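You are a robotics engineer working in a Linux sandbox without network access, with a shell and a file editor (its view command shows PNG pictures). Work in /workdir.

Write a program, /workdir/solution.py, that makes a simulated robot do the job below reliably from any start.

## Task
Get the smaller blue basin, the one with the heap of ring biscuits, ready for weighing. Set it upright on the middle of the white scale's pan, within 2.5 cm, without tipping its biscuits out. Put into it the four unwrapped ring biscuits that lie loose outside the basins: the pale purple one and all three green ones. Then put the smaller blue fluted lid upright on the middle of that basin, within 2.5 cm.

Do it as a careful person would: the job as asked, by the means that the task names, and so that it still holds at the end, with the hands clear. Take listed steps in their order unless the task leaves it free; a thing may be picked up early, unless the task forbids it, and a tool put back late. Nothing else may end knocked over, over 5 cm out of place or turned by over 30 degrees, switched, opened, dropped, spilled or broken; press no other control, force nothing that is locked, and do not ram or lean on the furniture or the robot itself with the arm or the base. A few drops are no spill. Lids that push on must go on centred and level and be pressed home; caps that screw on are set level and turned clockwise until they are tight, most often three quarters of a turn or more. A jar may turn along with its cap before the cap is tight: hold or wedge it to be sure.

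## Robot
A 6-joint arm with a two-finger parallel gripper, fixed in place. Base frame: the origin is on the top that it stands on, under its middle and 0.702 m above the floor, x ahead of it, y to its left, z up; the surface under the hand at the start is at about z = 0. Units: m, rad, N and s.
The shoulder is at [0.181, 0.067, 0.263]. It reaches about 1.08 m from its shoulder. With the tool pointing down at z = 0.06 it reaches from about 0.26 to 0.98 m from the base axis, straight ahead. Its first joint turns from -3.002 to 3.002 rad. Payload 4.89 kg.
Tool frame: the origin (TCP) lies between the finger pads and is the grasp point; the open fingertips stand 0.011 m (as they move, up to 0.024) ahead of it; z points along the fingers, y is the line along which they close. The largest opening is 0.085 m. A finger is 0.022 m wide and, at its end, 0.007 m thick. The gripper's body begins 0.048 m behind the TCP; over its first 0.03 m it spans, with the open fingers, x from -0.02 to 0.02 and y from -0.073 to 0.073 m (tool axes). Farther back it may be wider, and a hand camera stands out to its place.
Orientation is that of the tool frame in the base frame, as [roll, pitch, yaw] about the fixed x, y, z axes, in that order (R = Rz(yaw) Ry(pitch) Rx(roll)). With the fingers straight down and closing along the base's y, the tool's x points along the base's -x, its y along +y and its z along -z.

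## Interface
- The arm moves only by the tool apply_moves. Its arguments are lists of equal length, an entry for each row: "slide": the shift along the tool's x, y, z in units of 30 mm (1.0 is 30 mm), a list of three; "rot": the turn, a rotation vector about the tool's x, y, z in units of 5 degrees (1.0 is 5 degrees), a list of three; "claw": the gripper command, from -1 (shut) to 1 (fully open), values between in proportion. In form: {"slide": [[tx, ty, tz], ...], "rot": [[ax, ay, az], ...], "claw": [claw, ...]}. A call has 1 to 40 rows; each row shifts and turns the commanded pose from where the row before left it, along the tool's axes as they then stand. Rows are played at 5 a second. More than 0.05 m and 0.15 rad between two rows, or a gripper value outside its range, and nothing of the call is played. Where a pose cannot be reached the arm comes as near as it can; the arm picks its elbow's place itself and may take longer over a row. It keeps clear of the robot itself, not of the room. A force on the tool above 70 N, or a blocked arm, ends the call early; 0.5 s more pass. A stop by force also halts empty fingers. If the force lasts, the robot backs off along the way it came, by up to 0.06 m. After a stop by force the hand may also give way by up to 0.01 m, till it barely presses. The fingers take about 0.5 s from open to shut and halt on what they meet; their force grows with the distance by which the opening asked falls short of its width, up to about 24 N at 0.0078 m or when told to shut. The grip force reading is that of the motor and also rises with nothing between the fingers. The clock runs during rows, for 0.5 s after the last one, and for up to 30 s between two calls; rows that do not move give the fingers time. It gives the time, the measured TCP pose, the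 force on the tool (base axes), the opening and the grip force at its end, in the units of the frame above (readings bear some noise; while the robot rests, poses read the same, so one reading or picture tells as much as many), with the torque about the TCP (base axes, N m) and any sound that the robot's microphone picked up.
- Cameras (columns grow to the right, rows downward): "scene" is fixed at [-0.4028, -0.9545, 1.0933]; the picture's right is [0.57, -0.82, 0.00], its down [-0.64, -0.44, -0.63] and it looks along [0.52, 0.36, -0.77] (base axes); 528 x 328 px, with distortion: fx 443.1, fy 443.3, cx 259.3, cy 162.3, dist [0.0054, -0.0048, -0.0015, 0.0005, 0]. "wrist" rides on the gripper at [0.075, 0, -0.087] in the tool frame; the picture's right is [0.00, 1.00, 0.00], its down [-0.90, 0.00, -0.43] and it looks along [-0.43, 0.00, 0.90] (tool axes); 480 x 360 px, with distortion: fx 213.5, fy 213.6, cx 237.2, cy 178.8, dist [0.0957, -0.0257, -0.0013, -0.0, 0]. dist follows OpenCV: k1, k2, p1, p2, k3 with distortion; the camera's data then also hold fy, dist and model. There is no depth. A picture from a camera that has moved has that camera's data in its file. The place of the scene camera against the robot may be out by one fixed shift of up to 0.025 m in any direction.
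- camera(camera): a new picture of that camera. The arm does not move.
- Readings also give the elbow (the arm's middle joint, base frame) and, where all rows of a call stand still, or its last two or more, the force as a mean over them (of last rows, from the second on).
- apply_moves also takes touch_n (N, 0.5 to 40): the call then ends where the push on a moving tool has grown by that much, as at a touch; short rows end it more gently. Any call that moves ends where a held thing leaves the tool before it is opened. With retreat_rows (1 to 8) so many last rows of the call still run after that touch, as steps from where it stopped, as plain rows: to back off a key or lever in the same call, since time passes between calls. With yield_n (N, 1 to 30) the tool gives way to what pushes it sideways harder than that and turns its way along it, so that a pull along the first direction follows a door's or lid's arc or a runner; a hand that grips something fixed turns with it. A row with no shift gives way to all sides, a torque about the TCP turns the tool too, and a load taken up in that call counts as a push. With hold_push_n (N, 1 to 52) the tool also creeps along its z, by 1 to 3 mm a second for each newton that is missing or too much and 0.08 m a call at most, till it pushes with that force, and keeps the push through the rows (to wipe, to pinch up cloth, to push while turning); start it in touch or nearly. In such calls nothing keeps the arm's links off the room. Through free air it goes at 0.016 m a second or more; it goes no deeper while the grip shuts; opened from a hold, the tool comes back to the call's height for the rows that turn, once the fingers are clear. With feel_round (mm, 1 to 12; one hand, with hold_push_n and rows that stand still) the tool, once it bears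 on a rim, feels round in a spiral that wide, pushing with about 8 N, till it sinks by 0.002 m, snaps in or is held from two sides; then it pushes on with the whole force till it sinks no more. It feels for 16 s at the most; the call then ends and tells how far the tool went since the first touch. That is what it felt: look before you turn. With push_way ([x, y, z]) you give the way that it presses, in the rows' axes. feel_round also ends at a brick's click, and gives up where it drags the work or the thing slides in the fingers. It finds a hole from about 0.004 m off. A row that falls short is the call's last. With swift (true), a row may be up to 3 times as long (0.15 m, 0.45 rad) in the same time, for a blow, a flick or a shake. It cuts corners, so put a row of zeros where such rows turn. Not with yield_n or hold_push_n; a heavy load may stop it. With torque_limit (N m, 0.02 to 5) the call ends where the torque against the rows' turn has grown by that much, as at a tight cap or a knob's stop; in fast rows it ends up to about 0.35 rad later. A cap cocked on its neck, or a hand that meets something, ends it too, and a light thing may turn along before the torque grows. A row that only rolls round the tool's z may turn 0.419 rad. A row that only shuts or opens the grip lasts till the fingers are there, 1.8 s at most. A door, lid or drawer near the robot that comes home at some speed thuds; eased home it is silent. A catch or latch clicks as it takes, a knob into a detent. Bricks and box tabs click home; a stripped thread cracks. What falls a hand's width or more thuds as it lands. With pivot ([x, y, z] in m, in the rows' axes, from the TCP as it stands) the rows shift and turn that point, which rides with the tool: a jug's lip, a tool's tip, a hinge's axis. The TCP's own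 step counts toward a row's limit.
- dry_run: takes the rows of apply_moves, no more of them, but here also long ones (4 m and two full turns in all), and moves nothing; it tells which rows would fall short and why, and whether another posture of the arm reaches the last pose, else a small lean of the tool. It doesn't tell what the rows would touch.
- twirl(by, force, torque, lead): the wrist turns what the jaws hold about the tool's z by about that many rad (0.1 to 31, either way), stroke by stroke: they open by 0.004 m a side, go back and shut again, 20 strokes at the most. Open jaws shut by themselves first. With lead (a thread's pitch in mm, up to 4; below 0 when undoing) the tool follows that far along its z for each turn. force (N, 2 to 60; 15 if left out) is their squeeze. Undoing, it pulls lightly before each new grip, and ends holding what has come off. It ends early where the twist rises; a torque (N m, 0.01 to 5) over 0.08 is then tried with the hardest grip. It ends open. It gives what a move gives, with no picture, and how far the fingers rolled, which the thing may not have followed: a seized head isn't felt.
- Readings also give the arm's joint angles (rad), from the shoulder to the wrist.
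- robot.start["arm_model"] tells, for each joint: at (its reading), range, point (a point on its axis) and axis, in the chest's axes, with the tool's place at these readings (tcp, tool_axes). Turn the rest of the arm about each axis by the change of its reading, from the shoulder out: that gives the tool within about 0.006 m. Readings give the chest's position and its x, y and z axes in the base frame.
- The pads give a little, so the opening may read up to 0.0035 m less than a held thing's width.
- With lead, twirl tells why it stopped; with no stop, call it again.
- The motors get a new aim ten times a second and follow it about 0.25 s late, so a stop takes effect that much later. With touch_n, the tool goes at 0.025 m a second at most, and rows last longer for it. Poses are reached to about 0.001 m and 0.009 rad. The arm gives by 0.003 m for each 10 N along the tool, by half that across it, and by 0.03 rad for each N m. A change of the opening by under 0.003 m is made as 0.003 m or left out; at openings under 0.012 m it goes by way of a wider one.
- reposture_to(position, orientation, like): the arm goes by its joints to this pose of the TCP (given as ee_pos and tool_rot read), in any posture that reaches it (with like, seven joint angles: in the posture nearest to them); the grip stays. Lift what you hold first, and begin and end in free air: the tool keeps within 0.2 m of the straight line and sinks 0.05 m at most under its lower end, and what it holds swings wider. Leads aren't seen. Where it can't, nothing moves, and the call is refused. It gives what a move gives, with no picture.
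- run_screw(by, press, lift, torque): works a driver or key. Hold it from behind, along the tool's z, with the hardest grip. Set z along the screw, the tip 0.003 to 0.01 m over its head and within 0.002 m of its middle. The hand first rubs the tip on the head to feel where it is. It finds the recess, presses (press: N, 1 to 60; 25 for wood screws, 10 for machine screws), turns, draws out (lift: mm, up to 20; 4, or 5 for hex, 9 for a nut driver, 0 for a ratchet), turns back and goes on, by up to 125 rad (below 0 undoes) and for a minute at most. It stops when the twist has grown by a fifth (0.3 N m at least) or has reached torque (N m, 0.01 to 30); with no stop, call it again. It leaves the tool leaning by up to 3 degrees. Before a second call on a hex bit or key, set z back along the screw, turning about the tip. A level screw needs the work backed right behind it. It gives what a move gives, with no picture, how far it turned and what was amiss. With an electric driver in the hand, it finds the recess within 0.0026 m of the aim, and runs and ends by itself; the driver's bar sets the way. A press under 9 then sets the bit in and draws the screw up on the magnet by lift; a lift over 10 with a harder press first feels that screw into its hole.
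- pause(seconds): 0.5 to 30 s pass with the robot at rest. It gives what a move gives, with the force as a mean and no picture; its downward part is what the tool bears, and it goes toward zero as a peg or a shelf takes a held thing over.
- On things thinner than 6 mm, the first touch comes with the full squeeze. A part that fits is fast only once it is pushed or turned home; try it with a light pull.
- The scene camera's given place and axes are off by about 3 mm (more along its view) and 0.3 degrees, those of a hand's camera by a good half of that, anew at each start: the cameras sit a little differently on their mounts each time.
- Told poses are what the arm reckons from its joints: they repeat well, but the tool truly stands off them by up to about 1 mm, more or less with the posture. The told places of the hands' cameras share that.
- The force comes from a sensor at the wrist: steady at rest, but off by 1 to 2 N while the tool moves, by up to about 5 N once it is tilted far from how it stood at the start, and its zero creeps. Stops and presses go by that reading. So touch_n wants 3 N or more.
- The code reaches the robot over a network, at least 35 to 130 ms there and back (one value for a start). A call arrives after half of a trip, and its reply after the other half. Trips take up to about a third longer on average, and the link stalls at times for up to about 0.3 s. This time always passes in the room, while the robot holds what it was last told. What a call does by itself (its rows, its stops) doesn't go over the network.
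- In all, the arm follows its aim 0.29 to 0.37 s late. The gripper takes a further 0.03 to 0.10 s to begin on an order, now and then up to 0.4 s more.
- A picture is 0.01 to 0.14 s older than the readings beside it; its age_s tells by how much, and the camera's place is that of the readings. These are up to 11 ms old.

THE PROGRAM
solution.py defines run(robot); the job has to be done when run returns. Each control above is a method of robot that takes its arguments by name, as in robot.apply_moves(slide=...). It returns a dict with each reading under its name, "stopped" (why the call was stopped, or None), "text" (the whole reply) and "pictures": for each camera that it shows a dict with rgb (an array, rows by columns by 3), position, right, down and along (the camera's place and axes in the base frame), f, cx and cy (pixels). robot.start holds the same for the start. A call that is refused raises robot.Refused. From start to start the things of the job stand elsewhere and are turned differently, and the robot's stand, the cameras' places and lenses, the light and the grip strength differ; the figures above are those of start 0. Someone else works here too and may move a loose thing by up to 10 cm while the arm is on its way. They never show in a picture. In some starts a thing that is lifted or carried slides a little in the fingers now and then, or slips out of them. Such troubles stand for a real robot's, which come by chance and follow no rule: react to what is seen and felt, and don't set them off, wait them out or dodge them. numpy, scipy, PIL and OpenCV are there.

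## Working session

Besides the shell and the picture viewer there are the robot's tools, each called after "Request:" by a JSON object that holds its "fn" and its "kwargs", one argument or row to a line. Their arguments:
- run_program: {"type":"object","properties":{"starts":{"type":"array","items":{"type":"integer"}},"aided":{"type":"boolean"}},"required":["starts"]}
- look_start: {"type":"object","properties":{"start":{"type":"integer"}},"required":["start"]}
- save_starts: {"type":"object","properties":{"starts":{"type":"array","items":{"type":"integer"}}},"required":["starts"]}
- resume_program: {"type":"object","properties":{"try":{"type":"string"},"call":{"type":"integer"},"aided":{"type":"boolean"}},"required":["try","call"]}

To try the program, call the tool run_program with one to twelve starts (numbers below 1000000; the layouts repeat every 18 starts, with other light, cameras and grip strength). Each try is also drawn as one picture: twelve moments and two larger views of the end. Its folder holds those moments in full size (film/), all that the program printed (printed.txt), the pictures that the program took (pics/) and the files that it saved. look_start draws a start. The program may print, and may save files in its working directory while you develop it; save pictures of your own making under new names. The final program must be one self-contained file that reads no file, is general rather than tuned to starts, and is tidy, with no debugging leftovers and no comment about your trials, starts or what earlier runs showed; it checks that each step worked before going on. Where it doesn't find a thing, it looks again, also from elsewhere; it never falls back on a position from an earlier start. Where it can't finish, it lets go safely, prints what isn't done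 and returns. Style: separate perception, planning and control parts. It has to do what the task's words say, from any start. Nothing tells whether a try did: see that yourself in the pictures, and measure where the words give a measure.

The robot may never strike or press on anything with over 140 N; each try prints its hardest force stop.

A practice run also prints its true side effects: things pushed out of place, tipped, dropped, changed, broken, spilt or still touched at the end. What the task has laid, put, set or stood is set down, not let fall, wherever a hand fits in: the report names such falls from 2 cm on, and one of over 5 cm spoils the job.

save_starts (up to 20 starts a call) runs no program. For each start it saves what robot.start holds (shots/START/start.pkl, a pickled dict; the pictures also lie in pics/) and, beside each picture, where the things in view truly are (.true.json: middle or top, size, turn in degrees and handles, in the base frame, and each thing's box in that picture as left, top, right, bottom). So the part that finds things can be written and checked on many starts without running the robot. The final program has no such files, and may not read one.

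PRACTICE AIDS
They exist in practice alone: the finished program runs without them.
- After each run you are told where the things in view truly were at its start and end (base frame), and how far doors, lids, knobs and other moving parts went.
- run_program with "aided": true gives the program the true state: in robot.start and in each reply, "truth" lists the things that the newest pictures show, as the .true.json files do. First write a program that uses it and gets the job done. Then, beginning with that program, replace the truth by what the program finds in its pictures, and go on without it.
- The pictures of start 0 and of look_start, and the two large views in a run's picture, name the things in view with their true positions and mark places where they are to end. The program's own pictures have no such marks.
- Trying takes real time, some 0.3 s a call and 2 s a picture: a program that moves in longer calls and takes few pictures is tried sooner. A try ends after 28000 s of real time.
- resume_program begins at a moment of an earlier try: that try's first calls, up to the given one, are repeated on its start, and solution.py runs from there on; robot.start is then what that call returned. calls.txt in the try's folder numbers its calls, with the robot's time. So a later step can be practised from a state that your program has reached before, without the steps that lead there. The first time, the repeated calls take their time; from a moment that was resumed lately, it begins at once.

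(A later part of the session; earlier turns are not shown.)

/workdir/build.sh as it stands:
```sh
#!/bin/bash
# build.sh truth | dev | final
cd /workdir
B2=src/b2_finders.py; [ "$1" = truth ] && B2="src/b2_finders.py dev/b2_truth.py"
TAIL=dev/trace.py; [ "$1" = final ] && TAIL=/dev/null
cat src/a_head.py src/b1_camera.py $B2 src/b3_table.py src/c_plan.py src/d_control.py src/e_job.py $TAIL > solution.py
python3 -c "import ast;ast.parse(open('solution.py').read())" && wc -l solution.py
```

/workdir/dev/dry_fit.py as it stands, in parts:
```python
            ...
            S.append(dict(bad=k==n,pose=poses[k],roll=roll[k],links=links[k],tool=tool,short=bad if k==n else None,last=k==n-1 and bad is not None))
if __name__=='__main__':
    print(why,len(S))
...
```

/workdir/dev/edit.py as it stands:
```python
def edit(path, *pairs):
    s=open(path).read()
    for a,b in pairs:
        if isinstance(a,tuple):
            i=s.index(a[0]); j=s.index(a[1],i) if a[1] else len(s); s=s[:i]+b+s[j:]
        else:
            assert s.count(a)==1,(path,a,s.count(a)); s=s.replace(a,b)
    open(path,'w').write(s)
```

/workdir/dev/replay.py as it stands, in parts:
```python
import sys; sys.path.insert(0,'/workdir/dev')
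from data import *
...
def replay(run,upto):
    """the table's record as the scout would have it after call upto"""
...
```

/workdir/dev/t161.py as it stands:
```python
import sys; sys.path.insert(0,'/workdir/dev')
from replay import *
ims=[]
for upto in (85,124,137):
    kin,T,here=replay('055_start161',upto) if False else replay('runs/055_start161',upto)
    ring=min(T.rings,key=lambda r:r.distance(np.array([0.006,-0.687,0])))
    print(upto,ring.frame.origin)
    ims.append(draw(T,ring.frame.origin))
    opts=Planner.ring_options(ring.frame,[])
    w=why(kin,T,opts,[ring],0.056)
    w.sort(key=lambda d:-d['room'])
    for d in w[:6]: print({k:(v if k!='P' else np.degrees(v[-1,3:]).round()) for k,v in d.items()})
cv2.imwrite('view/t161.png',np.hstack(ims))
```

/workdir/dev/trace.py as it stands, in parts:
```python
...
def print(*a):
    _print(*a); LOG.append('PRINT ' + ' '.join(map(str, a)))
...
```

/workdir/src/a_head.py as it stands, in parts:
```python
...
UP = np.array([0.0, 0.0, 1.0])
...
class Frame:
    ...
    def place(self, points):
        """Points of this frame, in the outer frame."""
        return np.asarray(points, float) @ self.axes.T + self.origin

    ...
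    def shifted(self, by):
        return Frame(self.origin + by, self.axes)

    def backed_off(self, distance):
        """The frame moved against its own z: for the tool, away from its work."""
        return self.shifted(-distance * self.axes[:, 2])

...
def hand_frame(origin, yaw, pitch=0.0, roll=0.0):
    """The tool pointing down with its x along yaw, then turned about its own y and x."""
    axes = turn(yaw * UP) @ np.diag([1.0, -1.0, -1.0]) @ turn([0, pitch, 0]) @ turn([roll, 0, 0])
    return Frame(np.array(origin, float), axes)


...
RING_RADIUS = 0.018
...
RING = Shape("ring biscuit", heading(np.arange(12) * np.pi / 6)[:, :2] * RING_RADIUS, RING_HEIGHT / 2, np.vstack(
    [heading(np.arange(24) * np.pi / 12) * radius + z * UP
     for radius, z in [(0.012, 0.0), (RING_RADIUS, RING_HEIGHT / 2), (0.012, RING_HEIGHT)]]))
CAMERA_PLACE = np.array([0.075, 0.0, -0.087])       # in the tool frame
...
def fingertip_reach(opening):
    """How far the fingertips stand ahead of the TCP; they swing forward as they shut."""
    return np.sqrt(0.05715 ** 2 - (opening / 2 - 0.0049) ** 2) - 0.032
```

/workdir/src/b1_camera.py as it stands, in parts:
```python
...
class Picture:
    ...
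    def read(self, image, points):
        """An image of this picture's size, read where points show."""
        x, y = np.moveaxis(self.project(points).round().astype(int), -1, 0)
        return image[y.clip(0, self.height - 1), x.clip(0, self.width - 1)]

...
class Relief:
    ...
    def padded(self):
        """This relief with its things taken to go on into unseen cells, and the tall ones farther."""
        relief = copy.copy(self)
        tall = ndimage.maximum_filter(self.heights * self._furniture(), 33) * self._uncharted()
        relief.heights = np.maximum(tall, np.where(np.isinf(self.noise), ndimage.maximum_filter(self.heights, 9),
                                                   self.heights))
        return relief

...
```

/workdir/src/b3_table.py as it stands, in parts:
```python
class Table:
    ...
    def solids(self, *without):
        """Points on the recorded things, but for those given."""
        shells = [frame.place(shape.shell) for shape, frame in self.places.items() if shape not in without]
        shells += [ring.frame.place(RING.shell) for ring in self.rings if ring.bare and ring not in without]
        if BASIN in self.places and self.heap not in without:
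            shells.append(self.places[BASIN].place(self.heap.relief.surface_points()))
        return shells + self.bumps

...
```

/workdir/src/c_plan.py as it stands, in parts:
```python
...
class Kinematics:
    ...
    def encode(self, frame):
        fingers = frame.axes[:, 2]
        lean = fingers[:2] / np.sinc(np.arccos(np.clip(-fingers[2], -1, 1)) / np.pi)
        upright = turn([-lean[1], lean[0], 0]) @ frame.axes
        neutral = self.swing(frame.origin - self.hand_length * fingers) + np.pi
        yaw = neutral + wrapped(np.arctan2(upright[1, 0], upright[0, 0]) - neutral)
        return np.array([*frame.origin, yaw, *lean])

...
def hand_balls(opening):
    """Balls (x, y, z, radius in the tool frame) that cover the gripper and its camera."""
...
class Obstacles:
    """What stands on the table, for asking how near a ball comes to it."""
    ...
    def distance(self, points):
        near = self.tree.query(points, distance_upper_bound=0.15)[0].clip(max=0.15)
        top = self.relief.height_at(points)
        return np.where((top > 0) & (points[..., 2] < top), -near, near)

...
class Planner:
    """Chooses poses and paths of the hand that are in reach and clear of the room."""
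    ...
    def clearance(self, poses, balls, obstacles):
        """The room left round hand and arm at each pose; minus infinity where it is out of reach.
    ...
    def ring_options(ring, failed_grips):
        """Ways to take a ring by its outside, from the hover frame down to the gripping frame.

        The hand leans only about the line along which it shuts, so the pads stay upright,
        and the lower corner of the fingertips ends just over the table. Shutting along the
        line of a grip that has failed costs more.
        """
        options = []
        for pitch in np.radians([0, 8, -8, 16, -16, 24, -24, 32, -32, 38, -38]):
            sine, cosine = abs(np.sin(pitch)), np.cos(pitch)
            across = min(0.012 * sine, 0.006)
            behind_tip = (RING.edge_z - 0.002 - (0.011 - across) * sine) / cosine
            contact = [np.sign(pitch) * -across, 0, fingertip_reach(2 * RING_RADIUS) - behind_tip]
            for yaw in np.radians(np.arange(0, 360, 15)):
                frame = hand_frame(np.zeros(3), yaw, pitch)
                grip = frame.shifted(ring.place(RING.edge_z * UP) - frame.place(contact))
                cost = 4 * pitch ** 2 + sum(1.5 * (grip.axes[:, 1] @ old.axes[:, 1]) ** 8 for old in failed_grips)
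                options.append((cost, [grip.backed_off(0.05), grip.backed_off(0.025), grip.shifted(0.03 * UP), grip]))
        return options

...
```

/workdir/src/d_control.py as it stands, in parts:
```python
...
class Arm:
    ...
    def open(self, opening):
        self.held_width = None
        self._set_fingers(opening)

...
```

```bash
cd /workdir && sed -i "s/replay('055_start161',upto) if False else replay('runs\/055_start161',upto)/replay('055_start161',upto)/" dev/t161.py && python3 dev/t161.py
```

```text
85 [ 0.00587183 -0.68678335  0.00925144]
{'cost': np.float64(1.759470216688029), 'ok': array([ True,  True,  True,  True]), 'roll': array([2.8, 2.8, 2.8, 2.8]), 'hand': array([0.002, 0.007, 0.021, 0.012]), 'hb': array([21, 21, 21, 27]), 'link': array([ 0.032,  0.013,  0.015, -0.008]), 'lb': array([9, 9, 7, 7]), 'swing': array([-1.73, -1.74, -1.75, -1.75]), 'room': np.float64(-0.007889438869915284), 'P': array([-75., -10.,  37.])}
{'cost': np.float64(1.759470216688029), 'ok': array([ True,  True,  True,  True]), 'roll': array([-0.3, -0.3, -0.4, -0.4]), 'hand': array([0.002, 0.007, 0.021, 0.018]), 'hb': array([22, 22, 22, 25]), 'link': array([ 0.032,  0.013,  0.015, -0.008]), 'lb': array([9, 9, 7, 7]), 'swing': array([-1.73, -1.74, -1.75, -1.75]), 'room': np.float64(-0.007889438869915305), 'P': array([105., -10.,  37.])}
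{'cost': np.float64(1.759470216688029), 'ok': array([ True,  True,  True,  True]), 'roll': array([-0.5, -0.5, -0.5, -0.5]), 'hand': array([-0.   , -0.008, -0.001, -0.   ]), 'hb': array([29, 29, 29, 29]), 'link': array([0.049, 0.026, 0.018, 0.005]), 'lb': array([9, 7, 7, 7]), 'swing': array([-1.68, -1.69, -1.7 , -1.7 ]), 'room': np.float64(-0.00822381704931949), 'P': array([120., -19.,  33.])}
{'cost': np.float64(1.759470216688029), 'ok': array([ True,  True,  True,  True]), 'roll': array([2.6, 2.6, 2.6, 2.6]), 'hand': array([-0.01 ,  0.002,  0.001,  0.002]), 'hb': array([27, 25, 27, 25]), 'link': array([0.049, 0.026, 0.018, 0.005]), 'lb': array([9, 7, 7, 7]), 'swing': array([-1.68, -1.69, -1.7 , -1.7 ]), 'room': np.float64(-0.009707435218002805), 'P': array([-60., -19.,  33.])}
{'cost': np.float64(1.759470216688029), 'ok': array([ True,  True,  True,  True]), 'roll': array([-0., -0., -0., -0.]), 'hand': array([-0.011, -0.008, -0.001, -0.001]), 'hb': array([23, 21, 21, 21]), 'link': array([ 0.014,  0.006, -0.008, -0.008]), 'lb': array([0, 7, 7, 7]), 'swing': array([-1.85, -1.85, -1.85, -1.85]), 'room': np.float64(-0.010869285497181923), 'P': array([ 75., -10., -37.])}
{'cost': np.float64(1.759470216688029), 'ok': array([ True,  True,  True,  True]), 'roll': array([1.9, 1.9, 1.8, 1.8]), 'hand': array([-0.014, -0.007, -0.007, -0.007]), 'hb': array([27, 28, 27, 28]), 'link': array([ 0.038,  0.015,  0.007, -0.005]), 'lb': array([7, 7, 7, 7]), 'swing': array([-1.58, -1.6 , -1.62, -1.62]), 'room': np.float64(-0.013601766813683334), 'P': array([-15., -37.,  10.])}
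124 [ 0.00614919 -0.68686465  0.00958477]
{'cost': np.float64(1.759470216688029), 'ok': array([ True,  True,  True,  True]), 'roll': array([-0.3, -0.3, -0.4, -0.4]), 'hand': array([0.003, 0.007, 0.021, 0.007]), 'hb': array([22, 22, 22,  2]), 'link': array([ 0.033,  0.013,  0.015, -0.007]), 'lb': array([9, 9, 7, 7]), 'swing': array([-1.73, -1.74, -1.75, -1.75]), 'room': np.float64(-0.007461513701516244), 'P': array([105., -10.,  37.])}
{'cost': np.float64(1.759470216688029), 'ok': array([ True,  True,  True,  True]), 'roll': array([2.8, 2.8, 2.8, 2.8]), 'hand': array([0.003, 0.007, 0.021, 0.007]), 'hb': array([21, 21, 21,  1]), 'link': array([ 0.033,  0.013,  0.015, -0.007]), 'lb': array([9, 9, 7, 7]), 'swing': array([-1.73, -1.74, -1.75, -1.75]), 'room': np.float64(-0.007461513701516265), 'P': array([-75., -10.,  37.])}
{'cost': np.float64(1.759470216688029), 'ok': array([ True,  True,  True,  True]), 'roll': array([-0.5, -0.5, -0.5, -0.5]), 'hand': array([ 0.   , -0.008, -0.001, -0.001]), 'hb': array([29, 29, 29, 29]), 'link': array([0.049, 0.026, 0.019, 0.005]), 'lb': array([9, 7, 7, 7]), 'swing': array([-1.68, -1.69, -1.7 , -1.7 ]), 'room': np.float64(-0.00837934040759088), 'P': array([120., -19.,  33.])}
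{'cost': np.float64(1.759470216688029), 'ok': array([ True,  True,  True,  True]), 'roll': array([2.6, 2.6, 2.6, 2.6]), 'hand': array([-0.01 ,  0.002,  0.001,  0.002]), 'hb': array([27, 25, 27, 25]), 'link': array([0.049, 0.026, 0.019, 0.005]), 'lb': array([9, 7, 7, 7]), 'swing': array([-1.68, -1.69, -1.7 , -1.7 ]), 'room': np.float64(-0.010076714598896294), 'P': array([-60., -19.,  33.])}
{'cost': np.float64(1.759470216688029), 'ok': array([ True,  True,  True,  True]), 'roll': array([1.9, 1.9, 1.8, 1.8]), 'hand': array([-0.014, -0.006, -0.007, -0.007]), 'hb': array([27, 28, 27, 28]), 'link': array([ 0.038,  0.015,  0.007, -0.005]), 'lb': array([7, 7, 7, 7]), 'swing': array([-1.58, -1.6 , -1.62, -1.62]), 'room': np.float64(-0.013647378698915857), 'P': array([-15., -37.,  10.])}
{'cost': np.float64(1.759470216688029), 'ok': array([ True,  True,  True,  True]), 'roll': array([-1.6, -1.6, -1.6, -1.6]), 'hand': array([0.004, 0.006, 0.017, 0.016]), 'hb': array([23, 23, 29, 25]), 'link': array([ 0.02 ,  0.   , -0.009, -0.014]), 'lb': array([7, 7, 7, 7]), 'swing': array([-1.57, -1.59, -1.62, -1.62]), 'room': np.float64(-0.01449577973833338), 'P': array([180., -38.,   0.])}
137 [ 0.00601521 -0.68681025  0.01240283]
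{'cost': np.float64(1.759470216688029), 'ok': array([ True,  True,  True,  True]), 'roll': array([-0.3, -0.3, -0.4, -0.4]), 'hand': array([0.005, 0.007, 0.021, 0.004]), 'hb': array([22, 22, 22,  2]), 'link': array([ 0.034,  0.015,  0.017, -0.005]), 'lb': array([9, 9, 7, 7]), 'swing': array([-1.73, -1.74, -1.75, -1.75]), 'room': np.float64(-0.005308302025818543), 'P': array([105., -10.,  37.])}
{'cost': np.float64(1.759470216688029), 'ok': array([ True,  True,  True,  True]), 'roll': array([2.8, 2.8, 2.8, 2.8]), 'hand': array([0.005, 0.007, 0.021, 0.004]), 'hb': array([21, 21, 21,  1]), 'link': array([ 0.034,  0.015,  0.017, -0.005]), 'lb': array([9, 9, 7, 7]), 'swing': array([-1.73, -1.74, -1.75, -1.75]), 'room': np.float64(-0.005308302025818584), 'P': array([-75., -10.,  37.])}
{'cost': np.float64(1.759470216688029), 'ok': array([ True,  True,  True,  True]), 'roll': array([-0.5, -0.5, -0.5, -0.5]), 'hand': array([ 0.002, -0.008,  0.001, -0.002]), 'hb': array([29, 29, 29, 29]), 'link': array([0.051, 0.028, 0.02 , 0.007]), 'lb': array([9, 7, 7, 7]), 'swing': array([-1.68, -1.69, -1.7 , -1.7 ]), 'room': np.float64(-0.007503943642836061), 'P': array([120., -19.,  33.])}
{'cost': np.float64(1.759470216688029), 'ok': array([ True,  True,  True,  True]), 'roll': array([2.6, 2.6, 2.6, 2.6]), 'hand': array([-0.011,  0.004, -0.001,  0.002]), 'hb': array([27, 27, 27, 28]), 'link': array([0.051, 0.028, 0.02 , 0.007]), 'lb': array([9, 7, 7, 7]), 'swing': array([-1.68, -1.69, -1.7 , -1.7 ]), 'room': np.float64(-0.010897403966168239), 'P': array([-60., -19.,  33.])}
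{'cost': np.float64(1.2477129514463583), 'ok': array([ True,  True,  True,  True]), 'roll': array([-0.6, -0.6, -0.6, -0.6]), 'hand': array([ 0.016,  0.001,  0.011, -0.001]), 'hb': array([29, 29, 29, 29]), 'link': array([ 0.032,  0.008,  0.004, -0.014]), 'lb': array([7, 7, 7, 7]), 'swing': array([-1.7 , -1.71, -1.72, -1.72]), 'room': np.float64(-0.014210304361666114), 'P': array([120., -16.,  28.])}
{'cost': np.float64(1.2477129514463583), 'ok': array([ True,  True,  True,  True]), 'roll': array([2.6, 2.6, 2.5, 2.5]), 'hand': array([-0.005, -0.004, -0.003,  0.004]), 'hb': array([27, 27, 27,  1]), 'link': array([ 0.032,  0.008,  0.004, -0.014]), 'lb': array([7, 7, 7, 7]), 'swing': array([-1.7 , -1.71, -1.72, -1.72]), 'room': np.float64(-0.014210304361666148), 'P': array([-60., -16.,  28.])}
```

View /workdir/view/t161.png

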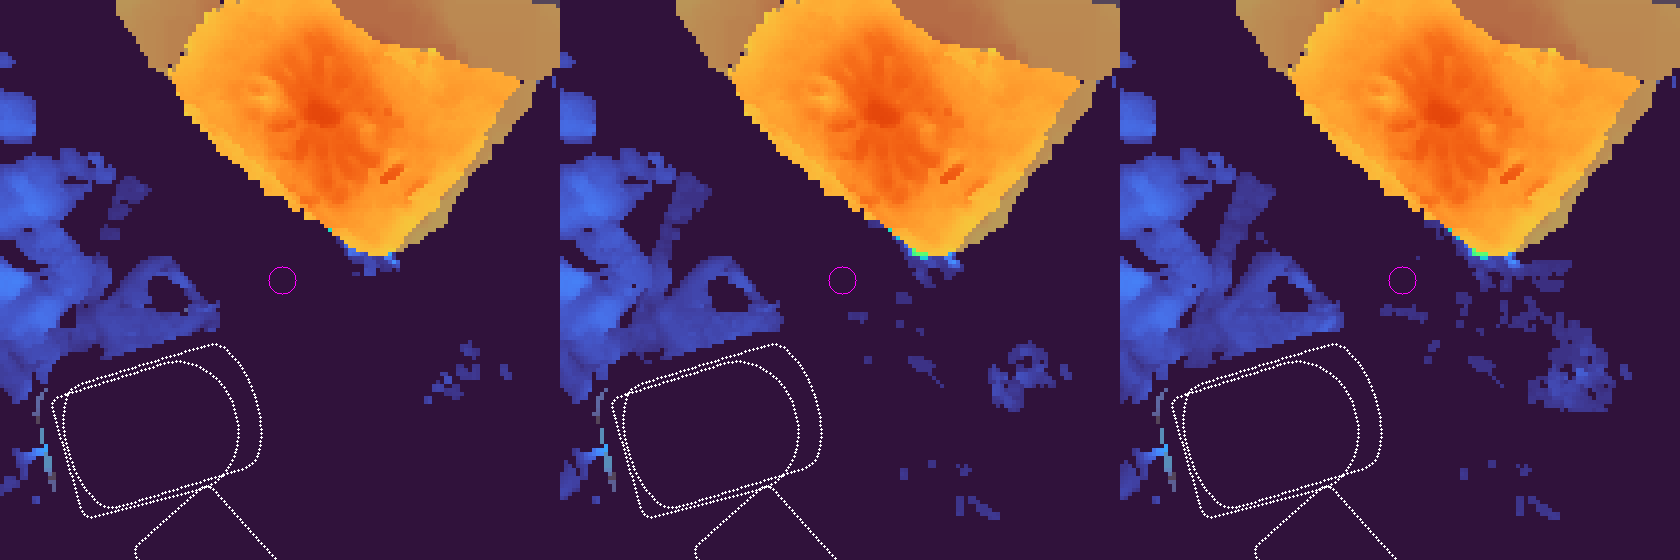

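```bash
cd /workdir && for d in runs/0[2-5]*_start{17,35,53,71,107,125,161,180017,72017,139985} ; do [ -f $d/log.txt ] && { echo $d; grep -h 'take_ring>reach>follow' $d/log.txt | awk '{print $5,$6,$7,$8,$9,$10}' | grep -- '-0\.[67]' | grep 'p=\[-\?0\.0'; }; done; ls runs | awk -F'start' '{print $2%18, $0}' | grep '^17 '; ls runs/055_start161/pics | head -30
```

```text
runs/022_start35
p=[0.0225, -0.7234, 0.0705] rpy=[-180.0, -38.0, 120.0]
runs/021_start53
runs/023_start53
p=[0.0154, -0.723, 0.0764] rpy=[180.0, -38.0, 105.0]
runs/022_start71
p=[0.0156, -0.7281, 0.0734] rpy=[-180.0, -38.0, 105.0]
runs/051_start125
p=[0.0134, -0.7253, 0.0774] rpy=[180.0, -38.0, 105.0]
runs/053_start161
runs/054_start161
runs/055_start161
p=[0.0146, -0.7237, 0.0789] rpy=[180.0, -38.0, 105.0]
17 005_start17
17 008_start17
17 009_start17
17 010_start17
17 011_start17
17 012_start17
17 016_start53
17 017_start53
17 018_start53
17 021_start53
17 022_start35
17 022_start71
17 023_start53
17 024_start53
17 025_start53
17 026_start53
17 027_start53
17 028_start53
17 029_start53
17 030_start53
17 031_start53
17 032_start53
17 033_start53
17 034_start53
17 035_start53
17 036_start53
17 037_start53
17 038_start53
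17 039_start53
17 040_start53
17 041_start53
17 043_start107
17 051_start125
17 053_start161
17 054_start161
17 055_start161
000_scene.json
000_scene.png
000_wrist.json
000_wrist.png
001_scene.json
001_scene.png
008_wrist.json
008_wrist.png
010_wrist.json
010_wrist.png
014_wrist.json
014_wrist.png
016_wrist.json
016_wrist.png
020_wrist.json
020_wrist.png
022_wrist.json
022_wrist.png
026_wrist.json
026_wrist.png
028_wrist.json
028_wrist.png
032_wrist.json
032_wrist.png
034_wrist.json
034_wrist.png
038_wrist.json
038_wrist.png
040_wrist.json
040_wrist.png
```

```bash
cd /workdir && cat > dev/t_fine.py <<'E'
import sys; sys.path.insert(0,'/workdir/dev')
from replay import *
import re, time
def opts_for(ring,pitches,yaws,rolls=(0,),hovers=(0.05,0.025)):
    options=[]
    for pitch in np.radians(pitches):
        sine, cosine = abs(np.sin(pitch)), np.cos(pitch)
        across = min(0.012 * sine, 0.006)
        behind_tip = (RING.edge_z - 0.002 - (0.011 - across) * sine) / cosine
        contact = [np.sign(pitch) * -across, 0, fingertip_reach(2 * RING_RADIUS) - behind_tip]
        for roll in np.radians(rolls):
          for yaw in np.radians(yaws):
            frame = hand_frame(np.zeros(3), yaw, pitch, roll)
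            grip = frame.shifted(ring.place(RING.edge_z * UP) - frame.place(contact))
            options.append(((np.degrees(pitch).round(),np.degrees(yaw).round(),np.degrees(roll).round()), [grip.backed_off(h) for h in hovers]+[grip.shifted(0.03 * UP), grip]))
    return options
def best(kin,T,ring,options,gap=0.056):
    pl=Planner(kin); ob=Obstacles(T.relief.padded(),T.solids(ring)); balls=hand_balls(gap)
    poses=np.array([[kin.encode(f) for f in fr] for _,fr in options])
    room=pl.clearance(poses.reshape(-1,6),balls,ob).reshape(len(options),-1).min(1)
    k=np.argsort(-room)[:2]
    return ' '.join(f"{1000*room[i]:.1f}@{tuple(int(v) for v in options[i][0])}" for i in k)+f" n={int((room>0).sum())}"
if __name__=='__main__':
  for run in sys.argv[1:]:
    log=open(f'/workdir/runs/{run}/log.txt').read().splitlines()
    opens=[int(l.split()[0]) for l in log if 'take_ring>open' in l]
    seen=set()
    for n in opens:
        kin,T,here=replay(run,n)
        cam=here.place(CAMERA_PLACE)
        rs=[r for r in T.rings if r.bare]
        if not rs: continue
        ring=min(rs,key=lambda r:r.distance(cam))
        key=tuple(np.round(ring.frame.origin[:2]/0.03))
        if key in seen or ring.frame.origin[0]>0.25: continue
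        seen.add(key)
        print(run,n,ring.frame.origin.round(3))
        P=[0, 8, -8, 16, -16, 24, -24, 32, -32, 38, -38]
        print('   now   ',best(kin,T,ring,opts_for(ring.frame,P,np.arange(0,360,15))))
        print('   5deg  ',best(kin,T,ring,opts_for(ring.frame,P,np.arange(0,360,5))))
        print('   +44   ',best(kin,T,ring,opts_for(ring.frame,P+[44,-44],np.arange(0,360,5))))
        print('   +50   ',best(kin,T,ring,opts_for(ring.frame,[50,-50],np.arange(0,360,5))))
        print('   roll8 ',best(kin,T,ring,opts_for(ring.frame,[24,-24,32,-32,38,-38],np.arange(0,360,5),(-8,8))))
E
python3 dev/t_fine.py 055_start161 051_start125 043_start107 022_start35 022_start71
```

```text
055_start161 85 [ 0.006 -0.687  0.009]
   now    0.6@(-38, 285, 0) 0.6@(38, 105, 0) n=2
   5deg   3.3@(-38, 295, 0) 2.5@(38, 115, 0) n=6
   +44    4.5@(44, 200, 0) 4.5@(-44, 20, 0) n=26
   +50    13.3@(50, 205, 0) 13.3@(-50, 25, 0) n=20
   roll8  1.7@(38, 125, -8) 1.6@(-38, 300, 8) n=6
051_start125 134 [ 0.003 -0.688  0.01 ]
   now    1.1@(-38, 285, 0) 1.1@(38, 105, 0) n=3
   5deg   1.3@(38, 110, 0) 1.3@(-38, 290, 0) n=5
   +44    5.5@(-44, 30, 0) 5.5@(44, 210, 0) n=20
   +50    11.9@(50, 215, 0) 11.9@(-50, 35, 0) n=15
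   roll8  0.7@(38, 90, 8) 0.5@(38, 125, -8) n=5Traceback (most recent call last):
  File "/workdir/dev/t_fine.py", line 25, in <module>
    log=open(f'/workdir/runs/{run}/log.txt').read().splitlines()
        ~~~~^^^^^^^^^^^^^^^^^^^^^^^^^^^^^^^^
FileNotFoundError: [Errno 2] No such file or directory: '/workdir/runs/043_start107/log.txt'
```

```bash
cd /workdir && python3 - <<'E'
import re
s=open('dev/t_fine.py').read()
a=s.index("        print('   5deg  '")
s=s[:a]+"""        for p in (44,47,50):
            print(f'   +{p}/15 ',best(kin,T,ring,opts_for(ring.frame,[p],np.arange(0,360,15))),'| /10',best(kin,T,ring,opts_for(ring.frame,[p],np.arange(0,360,10))))
"""
open('dev/t_fine.py','w').write(s)
E
R=""; for d in runs/0[2-5]*; do k=${d##*start}; m=$((k%18)); if [ -f $d/log.txt ] && { [ $m = 17 ] || [ $m = 10 ] || [ $m = 3 ] || [ $m = 15 ]; } && grep -q 'take_ring>open' $d/log.txt && grep -q 'survey' $d/log.txt && grep -q 'err \[' $d/log.txt; then R="$R ${d#runs/}"; fi; done; echo $R; timeout 560 python3 dev/t_fine.py $R 2>&1 | tail -80
```

```text
021_start46 021_start53 022_start33 022_start35 022_start51 022_start57 022_start64 022_start71 023_start15 023_start46 023_start53 051_start118 051_start125 052_start154 053_start159 055_start161
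```

```bash
cd /workdir && for r in 021_start46 022_start33 022_start35 022_start51 022_start57 022_start64 022_start71 023_start15 023_start46 051_start118 051_start125 052_start154 053_start159 055_start161; do (timeout 500 python3 dev/t_fine.py $r > /tmp/fine_$r.txt 2>&1 &) ; done; sleep 5; nproc; while pgrep -f t_fine.py >/dev/null; do sleep 3; done; cat /tmp/fine_*.txt | cut -c1-170
```

```text
2
021_start46 191 [-0.002 -0.62   0.006]
   now    65.8@(38, 195, 0) 65.8@(-38, 15, 0) n=130
   +44/15  69.5@(44, 180, 0) 67.1@(44, 195, 0) n=7 | /10 69.6@(44, 190, 0) 69.5@(44, 180, 0) n=11
   +47/15  75.6@(47, 180, 0) 67.8@(47, 195, 0) n=7 | /10 75.6@(47, 180, 0) 70.3@(47, 190, 0) n=11
   +50/15  76.4@(50, 180, 0) 68.5@(50, 195, 0) n=7 | /10 76.4@(50, 180, 0) 71.0@(50, 190, 0) n=11
022_start33 73 [ 0.102 -0.338  0.007]
   now    46.6@(24, 90, 0) 43.9@(32, 90, 0) n=61
   +44/15  34.3@(44, 90, 0) 32.9@(44, 75, 0) n=8 | /10 34.3@(44, 80, 0) 34.3@(44, 90, 0) n=13
   +47/15  31.5@(47, 90, 0) 30.4@(47, 75, 0) n=8 | /10 31.5@(47, 90, 0) 30.8@(47, 80, 0) n=13
   +50/15  28.8@(50, 90, 0) 26.8@(50, 75, 0) n=8 | /10 28.8@(50, 90, 0) 27.2@(50, 80, 0) n=13
022_start35 83 [ 0.004 -0.69   0.004]
   now    2.8@(38, 120, 0) 2.5@(-38, 300, 0) n=11
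   +44/15  7.8@(44, 210, 0) 7.2@(44, 225, 0) n=3 | /10 7.8@(44, 210, 0) 7.7@(44, 220, 0) n=4
   +47/15  12.6@(47, 210, 0) 11.5@(47, 225, 0) n=3 | /10 12.7@(47, 220, 0) 12.6@(47, 210, 0) n=4
   +50/15  18.3@(50, 210, 0) 15.4@(50, 225, 0) n=3 | /10 18.3@(50, 220, 0) 18.3@(50, 210, 0) n=4
022_start51 73 [ 0.102 -0.338  0.008]
   now    15.5@(-24, 330, 0) 15.5@(24, 150, 0) n=70
   +44/15  14.8@(44, 180, 0) 12.9@(44, 165, 0) n=9 | /10 14.8@(44, 190, 0) 14.8@(44, 180, 0) n=13
   +47/15  14.9@(47, 180, 0) 12.8@(47, 165, 0) n=9 | /10 16.3@(47, 190, 0) 14.9@(47, 180, 0) n=13
   +50/15  15.0@(50, 180, 0) 12.9@(50, 75, 0) n=9 | /10 16.8@(50, 190, 0) 15.0@(50, 180, 0) n=13
022_start57 68 [ 0.08  -0.601  0.011]
   now    16.8@(-32, 90, 0) 16.3@(32, 285, 0) n=140
   +44/15  4.5@(44, 210, 0) 2.9@(44, 165, 0) n=7 | /10 4.5@(44, 210, 0) 4.0@(44, 190, 0) n=10
   +47/15  4.2@(47, 210, 0) 2.8@(47, 165, 0) n=7 | /10 4.2@(47, 210, 0) 4.1@(47, 190, 0) n=10
   +50/15  4.0@(50, 210, 0) 2.6@(50, 165, 0) n=7 | /10 4.1@(50, 190, 0) 4.0@(50, 210, 0) n=10
022_start64 78 [ 0.025 -0.622  0.011]
   now    25.3@(-16, 105, 0) 25.3@(16, 285, 0) n=131
   +44/15  18.0@(44, 225, 0) 12.0@(44, 210, 0) n=5 | /10 20.3@(44, 230, 0) 15.8@(44, 220, 0) n=7
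   +47/15  18.8@(47, 225, 0) 12.7@(47, 210, 0) n=5 | /10 21.1@(47, 230, 0) 16.6@(47, 220, 0) n=6
   +50/15  19.5@(50, 225, 0) 13.4@(50, 210, 0) n=4 | /10 21.8@(50, 230, 0) 17.3@(50, 220, 0) n=6
022_start71 82 [ 0.005 -0.691  0.006]
   now    1.4@(38, 120, 0) 1.3@(38, 105, 0) n=4
   +44/15  4.0@(44, 210, 0) 3.2@(44, 195, 0) n=3 | /10 4.0@(44, 210, 0) 2.7@(44, 220, 0) n=5
   +47/15  7.2@(47, 210, 0) 6.0@(47, 225, 0) n=3 | /10 7.2@(47, 210, 0) 6.3@(47, 200, 0) n=4
   +50/15  11.4@(50, 210, 0) 8.6@(50, 225, 0) n=3 | /10 11.4@(50, 210, 0) 10.9@(50, 200, 0) n=4
023_start15 86 [ 0.102 -0.334  0.011]
   now    9.1@(-32, 15, 0) 9.1@(32, 195, 0) n=67
   +44/15  8.2@(44, 195, 0) 4.7@(44, 210, 0) n=8 | /10 9.2@(44, 200, 0) 6.1@(44, 190, 0) n=12
   +47/15  7.9@(47, 195, 0) 3.7@(47, 210, 0) n=9 | /10 9.3@(47, 200, 0) 5.8@(47, 190, 0) n=13
   +50/15  7.7@(50, 195, 0) 3.6@(50, 75, 0) n=8 | /10 9.4@(50, 200, 0) 5.8@(50, 70, 0) n=12
023_start46 128 [ 0.11  -0.636  0.006]
   now    32.0@(-38, 90, 0) 31.6@(-32, 90, 0) n=102
   +44/15  23.6@(44, 285, 0) 21.8@(44, 300, 0) n=6 | /10 25.6@(44, 280, 0) 22.4@(44, 290, 0) n=8
   +47/15  22.0@(47, 285, 0) 19.1@(47, 240, 0) n=5 | /10 24.3@(47, 280, 0) 19.1@(47, 240, 0) n=7
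   +50/15  19.8@(50, 240, 0) 11.6@(50, 225, 0) n=4 | /10 20.0@(50, 280, 0) 19.8@(50, 240, 0) n=7
023_start46 159 [ 0.025 -0.622  0.007]
   now    27.1@(8, 285, 0) 27.1@(-8, 105, 0) n=106
   +44/15  5.0@(44, 225, 0) 0.9@(44, 210, 0) n=3 | /10 5.3@(44, 230, 0) 4.4@(44, 220, 0) n=4
   +47/15  5.5@(47, 225, 0) 1.1@(47, 210, 0) n=3 | /10 5.9@(47, 230, 0) 4.5@(47, 220, 0) n=4
   +50/15  5.8@(50, 225, 0) 1.3@(50, 210, 0) n=3 | /10 6.4@(50, 230, 0) 4.7@(50, 220, 0) n=4
051_start118 78 [ 0.025 -0.621  0.008]
   now    33.3@(-8, 90, 0) 33.0@(32, 270, 0) n=134
   +44/15  11.7@(44, 225, 0) 5.2@(44, 210, 0) n=5 | /10 14.3@(44, 230, 0) 9.2@(44, 220, 0) n=7
   +47/15  12.6@(47, 225, 0) 5.9@(47, 210, 0) n=5 | /10 15.1@(47, 230, 0) 10.1@(47, 220, 0) n=7
   +50/15  13.4@(50, 225, 0) 6.6@(50, 210, 0) n=4 | /10 16.0@(50, 230, 0) 10.9@(50, 220, 0) n=7
051_start125 134 [ 0.003 -0.688  0.01 ]
   now    1.1@(-38, 285, 0) 1.1@(38, 105, 0) n=3
   +44/15  5.5@(44, 210, 0) 3.9@(44, 225, 0) n=2 | /10 5.5@(44, 210, 0) 3.2@(44, 230, 0) n=3
   +47/15  8.9@(47, 210, 0) 6.8@(47, 225, 0) n=2 | /10 8.9@(47, 210, 0) 6.4@(47, 220, 0) n=3
   +50/15  9.9@(50, 210, 0) 9.8@(50, 225, 0) n=2 | /10 9.9@(50, 210, 0) 9.6@(50, 220, 0) n=3
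052_start154 96 [ 0.027 -0.619  0.008]
   now    33.0@(24, 165, 0) 33.0@(-24, 345, 0) n=134
   +44/15  29.3@(44, 195, 0) 26.1@(44, 180, 0) n=5 | /10 31.5@(44, 190, 0) 27.5@(44, 200, 0) n=8
   +47/15  30.1@(47, 195, 0) 25.3@(47, 210, 0) n=5 | /10 32.3@(47, 190, 0) 28.2@(47, 200, 0) n=7
   +50/15  30.8@(50, 195, 0) 25.9@(50, 210, 0) n=5 | /10 33.0@(50, 190, 0) 28.9@(50, 200, 0) n=7
053_start159 177 [ 0.103 -0.341  0.   ]
   now    26.6@(-38, 0, 0) 26.6@(38, 180, 0) n=90
   +44/15  25.7@(44, 180, 0) 23.2@(44, 165, 0) n=9 | /10 25.7@(44, 180, 0) 25.4@(44, 170, 0) n=14
   +47/15  24.8@(47, 180, 0) 23.8@(47, 165, 0) n=8 | /10 26.1@(47, 170, 0) 24.8@(47, 180, 0) n=13
   +50/15  24.4@(50, 165, 0) 24.0@(50, 180, 0) n=9 | /10 26.3@(50, 170, 0) 24.0@(50, 180, 0) n=12
055_start161 85 [ 0.006 -0.687  0.009]
   now    0.6@(-38, 285, 0) 0.6@(38, 105, 0) n=2
   +44/15  4.5@(44, 210, 0) 4.2@(44, 195, 0) n=3 | /10 4.5@(44, 200, 0) 4.5@(44, 210, 0) n=4
   +47/15  7.7@(47, 210, 0) 6.9@(47, 225, 0) n=3 | /10 8.5@(47, 200, 0) 7.7@(47, 210, 0) n=4
   +50/15  12.7@(50, 210, 0) 10.4@(50, 225, 0) n=3 | /10 12.7@(50, 210, 0) 10.4@(50, 220, 0) n=4
```

```bash
cd /workdir && python3 - <<'E'
import sys; sys.path.insert(0,'dev')
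from edit import edit
edit('src/c_plan.py', ("[0, 8, -8, 16, -16, 24, -24, 32, -32, 38, -38]", "[0, 8, -8, 16, -16, 24, -24, 32, -32, 38, -38, 44, 50]"),
("""        The hand leans only about the line along which it shuts, so the pads stay upright,
        and the lower corner of the fingertips ends just over the table. Shutting along the
        line of a grip that has failed costs more.
""","""        The hand leans only about the line along which it shuts, so the pads stay upright,
        and the lower corner of the fingertips ends just over the table. It can lean farthest
        with the camera on top. Shutting along the line of a grip that has failed costs more.
"""))
E
./build.sh dev
```

```text
1771 solution.py
```

Request:
{"fn": "run_program", "kwargs": {
  "starts": [161,35,71,125],
  "aided": true
}}

```text
start 161: the program ran to its end; ended at 339 s after 226 calls; force stops 0; side effects: none; picture: runs/056_start161/film.png
truly, at the start (base frame, m): small serving basin middle [0.414, -0.442, 0.034], turned 135.0 degrees; scale pan top [0.195, -0.836, 0.043], turned 16.0 degrees; ring biscuit middle [0.526, -0.502, 0.007], turned 136.0 degrees; ring biscuit middle [0.687, -0.593, 0.008], turned 130.0 degrees; ring biscuit middle [0.004, -0.689, 0.014], turned 103.0 degrees; ring biscuit middle [0.472, -0.569, 0.008], turned -54.0 degrees; small fluted lid middle [0.371, -0.766, 0.028], turned 132.0 degrees; ring biscuit middle [0.455, -0.439, 0.025], turned 81.0 degrees; ring biscuit middle [0.384, -0.439, 0.026], turned -145.0 degrees; ring biscuit middle [0.412, -0.465, 0.03], turned 149.0 degrees; ring biscuit middle [0.464, -0.424, 0.011], turned 129.0 degrees; ring biscuit middle [0.43, -0.45, 0.017], turned -118.0 degrees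; ring biscuit middle [0.404, -0.433, 0.011], turned -74.0 degrees; ring biscuit middle [0.37, -0.448, 0.011], turned 32.0 degrees; ring biscuit middle [0.352, -0.462, 0.019], turned -38.0 degrees; ring biscuit middle [0.396, -0.488, 0.011], turned -28.0 degrees
truly, at the end (base frame, m): small serving basin middle [0.199, -0.837, 0.077], turned 16.0 degrees; small fluted lid middle [0.201, -0.835, 0.125], turned -164.0 degrees; digital scale middle [0.199, -0.851, 0.024], turned 16.0 degrees; wallet flap middle [0.044, -0.843, 0.026], turned to -0.0 degrees (shut 0.0, open 175.0); paper receipt middle [0.042, -0.812, 0.019], its own corners [[0.083, -0.794, 0.019], [0.052, -0.769, 0.019], [0.001, -0.83, 0.019], [0.031, -0.856, 0.019]], 100% lying open; leather wallet middle [0.04, -0.846, 0.013], turned 132.0 degrees; ring biscuit packet middle [0.069, -0.96, 0.015], turned 144.0 degrees; ring biscuit packet middle [0.081, -1.001, 0.026], turned -171.0 degrees; phone neck holder middle [0.211, -1.109, 0.015], turned 135.0 degrees; four-ring packet middle [0.445, -0.653, 0.012], turned 130.0 degrees; full carrier bag middle [0.554, -0.684, 0.029], turned 123.0 degrees
truly, parts that move: wallet flap turns from 0 (shut) to 175 (open) degrees: -0 at the start, -0 to -0 on the way, -0 at the end; scale power key slides from 0 (shut) to 2 (open) mm: -0 at the start, -0 to -0 on the way, -0 at the end; scale tare key slides from 0 (shut) to 2 (open) mm: -0 at the start, -0 to -0 on the way, -0 at the end
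The job is done.
calls 226 time 338.6 cpu 37.9

start 35: the program ran to its end; ended at 322 s after 217 calls; force stops 0; side effects: none; picture: runs/056_start35/film.png
truly, at the start (base frame, m): small serving basin middle [0.414, -0.442, 0.034], turned 135.0 degrees; scale pan top [0.195, -0.836, 0.043], turned 16.0 degrees; ring biscuit middle [0.526, -0.502, 0.007], turned 136.0 degrees; ring biscuit middle [0.687, -0.593, 0.008], turned 130.0 degrees; ring biscuit middle [0.004, -0.689, 0.014], turned 103.0 degrees; ring biscuit middle [0.472, -0.569, 0.008], turned -54.0 degrees; small fluted lid middle [0.371, -0.766, 0.028], turned 132.0 degrees; crumpled film bag middle [0.131, -0.46, 0.008], its own corners [[0.121, -0.392, 0.008], [0.067, -0.436, 0.009], [0.137, -0.522, 0.007], [0.191, -0.478, 0.007]], 100% lying open; ring biscuit middle [0.352, -0.462, 0.019], turned -38.0 degrees; ring biscuit middle [0.384, -0.439, 0.026], turned -145.0 degrees; rubber scrap middle [0.2, -0.673, 0.008], turned 135.0 degrees; ring biscuit middle [0.37, -0.448, 0.011], turned 32.0 degrees; ring biscuit middle [0.412, -0.465, 0.03], turned 149.0 degrees; ring biscuit middle [0.396, -0.488, 0.011], turned -28.0 degrees; ring biscuit middle [0.404, -0.433, 0.011], turned -74.0 degrees; ring biscuit middle [0.43, -0.45, 0.017], turned -118.0 degrees
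truly, at the end (base frame, m): small serving basin middle [0.195, -0.845, 0.077], turned -165.0 degrees; small fluted lid middle [0.196, -0.845, 0.125], turned -163.0 degrees; digital scale middle [0.199, -0.851, 0.024], turned 16.0 degrees; scale tare key middle [0.27, -0.909, 0.033], slid to -0.0 (shut 0.0, open 0.002); rubber scrap middle [0.2, -0.673, 0.008], turned 135.0 degrees; wallet flap middle [0.044, -0.843, 0.026], turned to -0.0 degrees (shut 0.0, open 175.0); paper receipt middle [0.042, -0.812, 0.019], its own corners [[0.083, -0.794, 0.019], [0.052, -0.769, 0.019], [0.001, -0.83, 0.019], [0.031, -0.856, 0.019]], 100% lying open; leather wallet middle [0.04, -0.846, 0.013], turned 132.0 degrees; ring biscuit packet middle [0.069, -0.96, 0.015], turned 144.0 degrees; ring biscuit packet middle [0.081, -1.001, 0.026], turned -171.0 degrees; four-ring packet middle [0.443, -0.655, 0.012], turned 131.0 degrees; phone neck holder middle [0.211, -1.109, 0.015], turned 135.0 degrees; ring biscuit packet middle [0.003, -1.036, 0.045], turned -128.0 degrees; full carrier bag middle [0.553, -0.686, 0.029], turned 123.0 degrees; ring biscuit packet middle [0.007, -1.026, 0.029], turned 169.0 degrees; four-ring packet middle [-0.041, -0.976, 0.03], turned 156.0 degrees
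truly, parts that move: wallet flap turns from 0 (shut) to 175 (open) degrees: -0 at the start, -0 to -0 on the way, -0 at the end; scale power key slides from 0 (shut) to 2 (open) mm: -0 at the start, -0 to -0 on the way, -0 at the end; scale tare key slides from 0 (shut) to 2 (open) mm: -0 at the start, -0 to -0 on the way, -0 at the end
The job is done.
calls 217 time 321.8 cpu 34.6

start 71: the program ran to its end; ended at 350 s after 228 calls; force stops 0; side effects: none; picture: runs/056_start71/film.png
truly, at the start (base frame, m): small serving basin middle [0.414, -0.442, 0.034], turned 135.0 degrees; scale pan top [0.195, -0.836, 0.043], turned 16.0 degrees; ring biscuit middle [0.526, -0.502, 0.007], turned 136.0 degrees; ring biscuit middle [0.687, -0.593, 0.008], turned 130.0 degrees; ring biscuit middle [0.004, -0.689, 0.014], turned 103.0 degrees; ring biscuit middle [0.472, -0.569, 0.008], turned -54.0 degrees; small fluted lid middle [0.371, -0.766, 0.028], turned 132.0 degrees; ring biscuit middle [0.412, -0.465, 0.03], turned 149.0 degrees; ring biscuit middle [0.384, -0.439, 0.026], turned -145.0 degrees; ring biscuit middle [0.352, -0.462, 0.019], turned -38.0 degrees; ring biscuit middle [0.455, -0.439, 0.025], turned 81.0 degrees; ring biscuit middle [0.43, -0.45, 0.017], turned -118.0 degrees; ring biscuit middle [0.37, -0.448, 0.011], turned 32.0 degrees; ring biscuit middle [0.404, -0.433, 0.011], turned -74.0 degrees; ring biscuit middle [0.396, -0.488, 0.011], turned -28.0 degrees; ring biscuit middle [0.464, -0.424, 0.011], turned 129.0 degrees
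truly, at the end (base frame, m): small serving basin middle [0.194, -0.844, 0.077], turned -164.0 degrees; small fluted lid middle [0.192, -0.846, 0.125], turned -164.0 degrees; digital scale middle [0.199, -0.851, 0.024], turned 16.0 degrees; scale power key middle [0.17, -0.938, 0.033], slid to -0.0 (shut 0.0, open 0.002); rubber scrap middle [0.2, -0.673, 0.008], turned 135.0 degrees; wallet flap middle [0.044, -0.843, 0.026], turned to -0.0 degrees (shut 0.0, open 175.0); paper receipt middle [0.042, -0.812, 0.019], its own corners [[0.083, -0.794, 0.019], [0.052, -0.769, 0.019], [0.001, -0.83, 0.019], [0.031, -0.856, 0.019]], 100% lying open; leather wallet middle [0.04, -0.846, 0.013], turned 132.0 degrees; ring biscuit packet middle [0.069, -0.96, 0.015], turned 144.0 degrees; ring biscuit packet middle [0.081, -1.001, 0.026], turned -171.0 degrees; four-ring packet middle [0.443, -0.655, 0.012], turned 131.0 degrees; phone neck holder middle [0.211, -1.109, 0.015], turned 135.0 degrees; full carrier bag middle [0.552, -0.687, 0.029], turned 123.0 degrees; crumpled film bag middle [0.131, -0.46, 0.008], its own corners [[0.121, -0.392, 0.008], [0.067, -0.436, 0.009], [0.137, -0.522, 0.007], [0.191, -0.478, 0.007]], 100% lying open
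truly, parts that move: wallet flap turns from 0 (shut) to 175 (open) degrees: -0 at the start, -0 to -0 on the way, -0 at the end; scale power key slides from 0 (shut) to 2 (open) mm: -0 at the start, -0 to -0 on the way, -0 at the end; scale tare key slides from 0 (shut) to 2 (open) mm: -0 at the start, -0 to -0 on the way, -0 at the end
The job is done.
calls 228 time 350.2 cpu 37.1

start 125: the program ran to its end; ended at 358 s after 216 calls; force stops 0; side effects: none; picture: runs/056_start125/film.png
truly, at the start (base frame, m): small serving basin middle [0.414, -0.442, 0.034], turned 135.0 degrees; scale pan top [0.195, -0.836, 0.043], turned 16.0 degrees; ring biscuit middle [0.526, -0.502, 0.007], turned 136.0 degrees; ring biscuit middle [0.687, -0.593, 0.008], turned 130.0 degrees; ring biscuit middle [0.004, -0.689, 0.014], turned 103.0 degrees; ring biscuit middle [0.472, -0.569, 0.008], turned -54.0 degrees; small fluted lid middle [0.371, -0.766, 0.028], turned 132.0 degrees; ring biscuit middle [0.384, -0.439, 0.026], turned -145.0 degrees; ring biscuit middle [0.352, -0.462, 0.019], turned -38.0 degrees; ring biscuit middle [0.37, -0.448, 0.011], turned 32.0 degrees; ring biscuit middle [0.412, -0.465, 0.03], turned 149.0 degrees; ring biscuit middle [0.404, -0.433, 0.011], turned -74.0 degrees; ring biscuit middle [0.455, -0.439, 0.025], turned 81.0 degrees; ring biscuit middle [0.43, -0.45, 0.017], turned -118.0 degrees; ring biscuit middle [0.396, -0.488, 0.011], turned -28.0 degrees; ring biscuit middle [0.464, -0.424, 0.011], turned 129.0 degrees
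truly, at the end (base frame, m): small serving basin middle [0.196, -0.836, 0.077], turned -164.0 degrees; small fluted lid middle [0.196, -0.837, 0.125], turned -164.0 degrees; scale tare key middle [0.27, -0.909, 0.033], slid to -0.0 (shut 0.0, open 0.002); digital scale middle [0.199, -0.851, 0.024], turned 16.0 degrees; wallet flap middle [0.044, -0.843, 0.026], turned to -0.0 degrees (shut 0.0, open 175.0); rubber scrap middle [0.2, -0.673, 0.008], turned 135.0 degrees; paper receipt middle [0.042, -0.812, 0.019], its own corners [[0.083, -0.794, 0.019], [0.052, -0.769, 0.019], [0.001, -0.83, 0.019], [0.031, -0.856, 0.019]], 100% lying open; leather wallet middle [0.04, -0.846, 0.013], turned 132.0 degrees; ring biscuit packet middle [0.069, -0.96, 0.015], turned 144.0 degrees; ring biscuit packet middle [0.081, -1.001, 0.026], turned -171.0 degrees; phone neck holder middle [0.211, -1.109, 0.015], turned 135.0 degrees; ring biscuit packet middle [0.019, -0.962, 0.023], turned -172.0 degrees; ring biscuit packet middle [-0.003, -0.927, 0.023], turned 173.0 degrees; four-ring packet middle [0.445, -0.653, 0.012], turned 130.0 degrees; ring biscuit packet middle [0.003, -1.036, 0.045], turned -128.0 degrees; ring biscuit packet middle [0.007, -1.026, 0.029], turned 169.0 degrees
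truly, parts that move: wallet flap turns from 0 (shut) to 175 (open) degrees: -0 at the start, -0 to -0 on the way, -0 at the end; scale power key slides from 0 (shut) to 2 (open) mm: -0 at the start, -0 to -0 on the way, -0 at the end; scale tare key slides from 0 (shut) to 2 (open) mm: -0 at the start, -0 to -0 on the way, -0 at the end
The job is done.
calls 216 time 357.6 cpu 40.6
```

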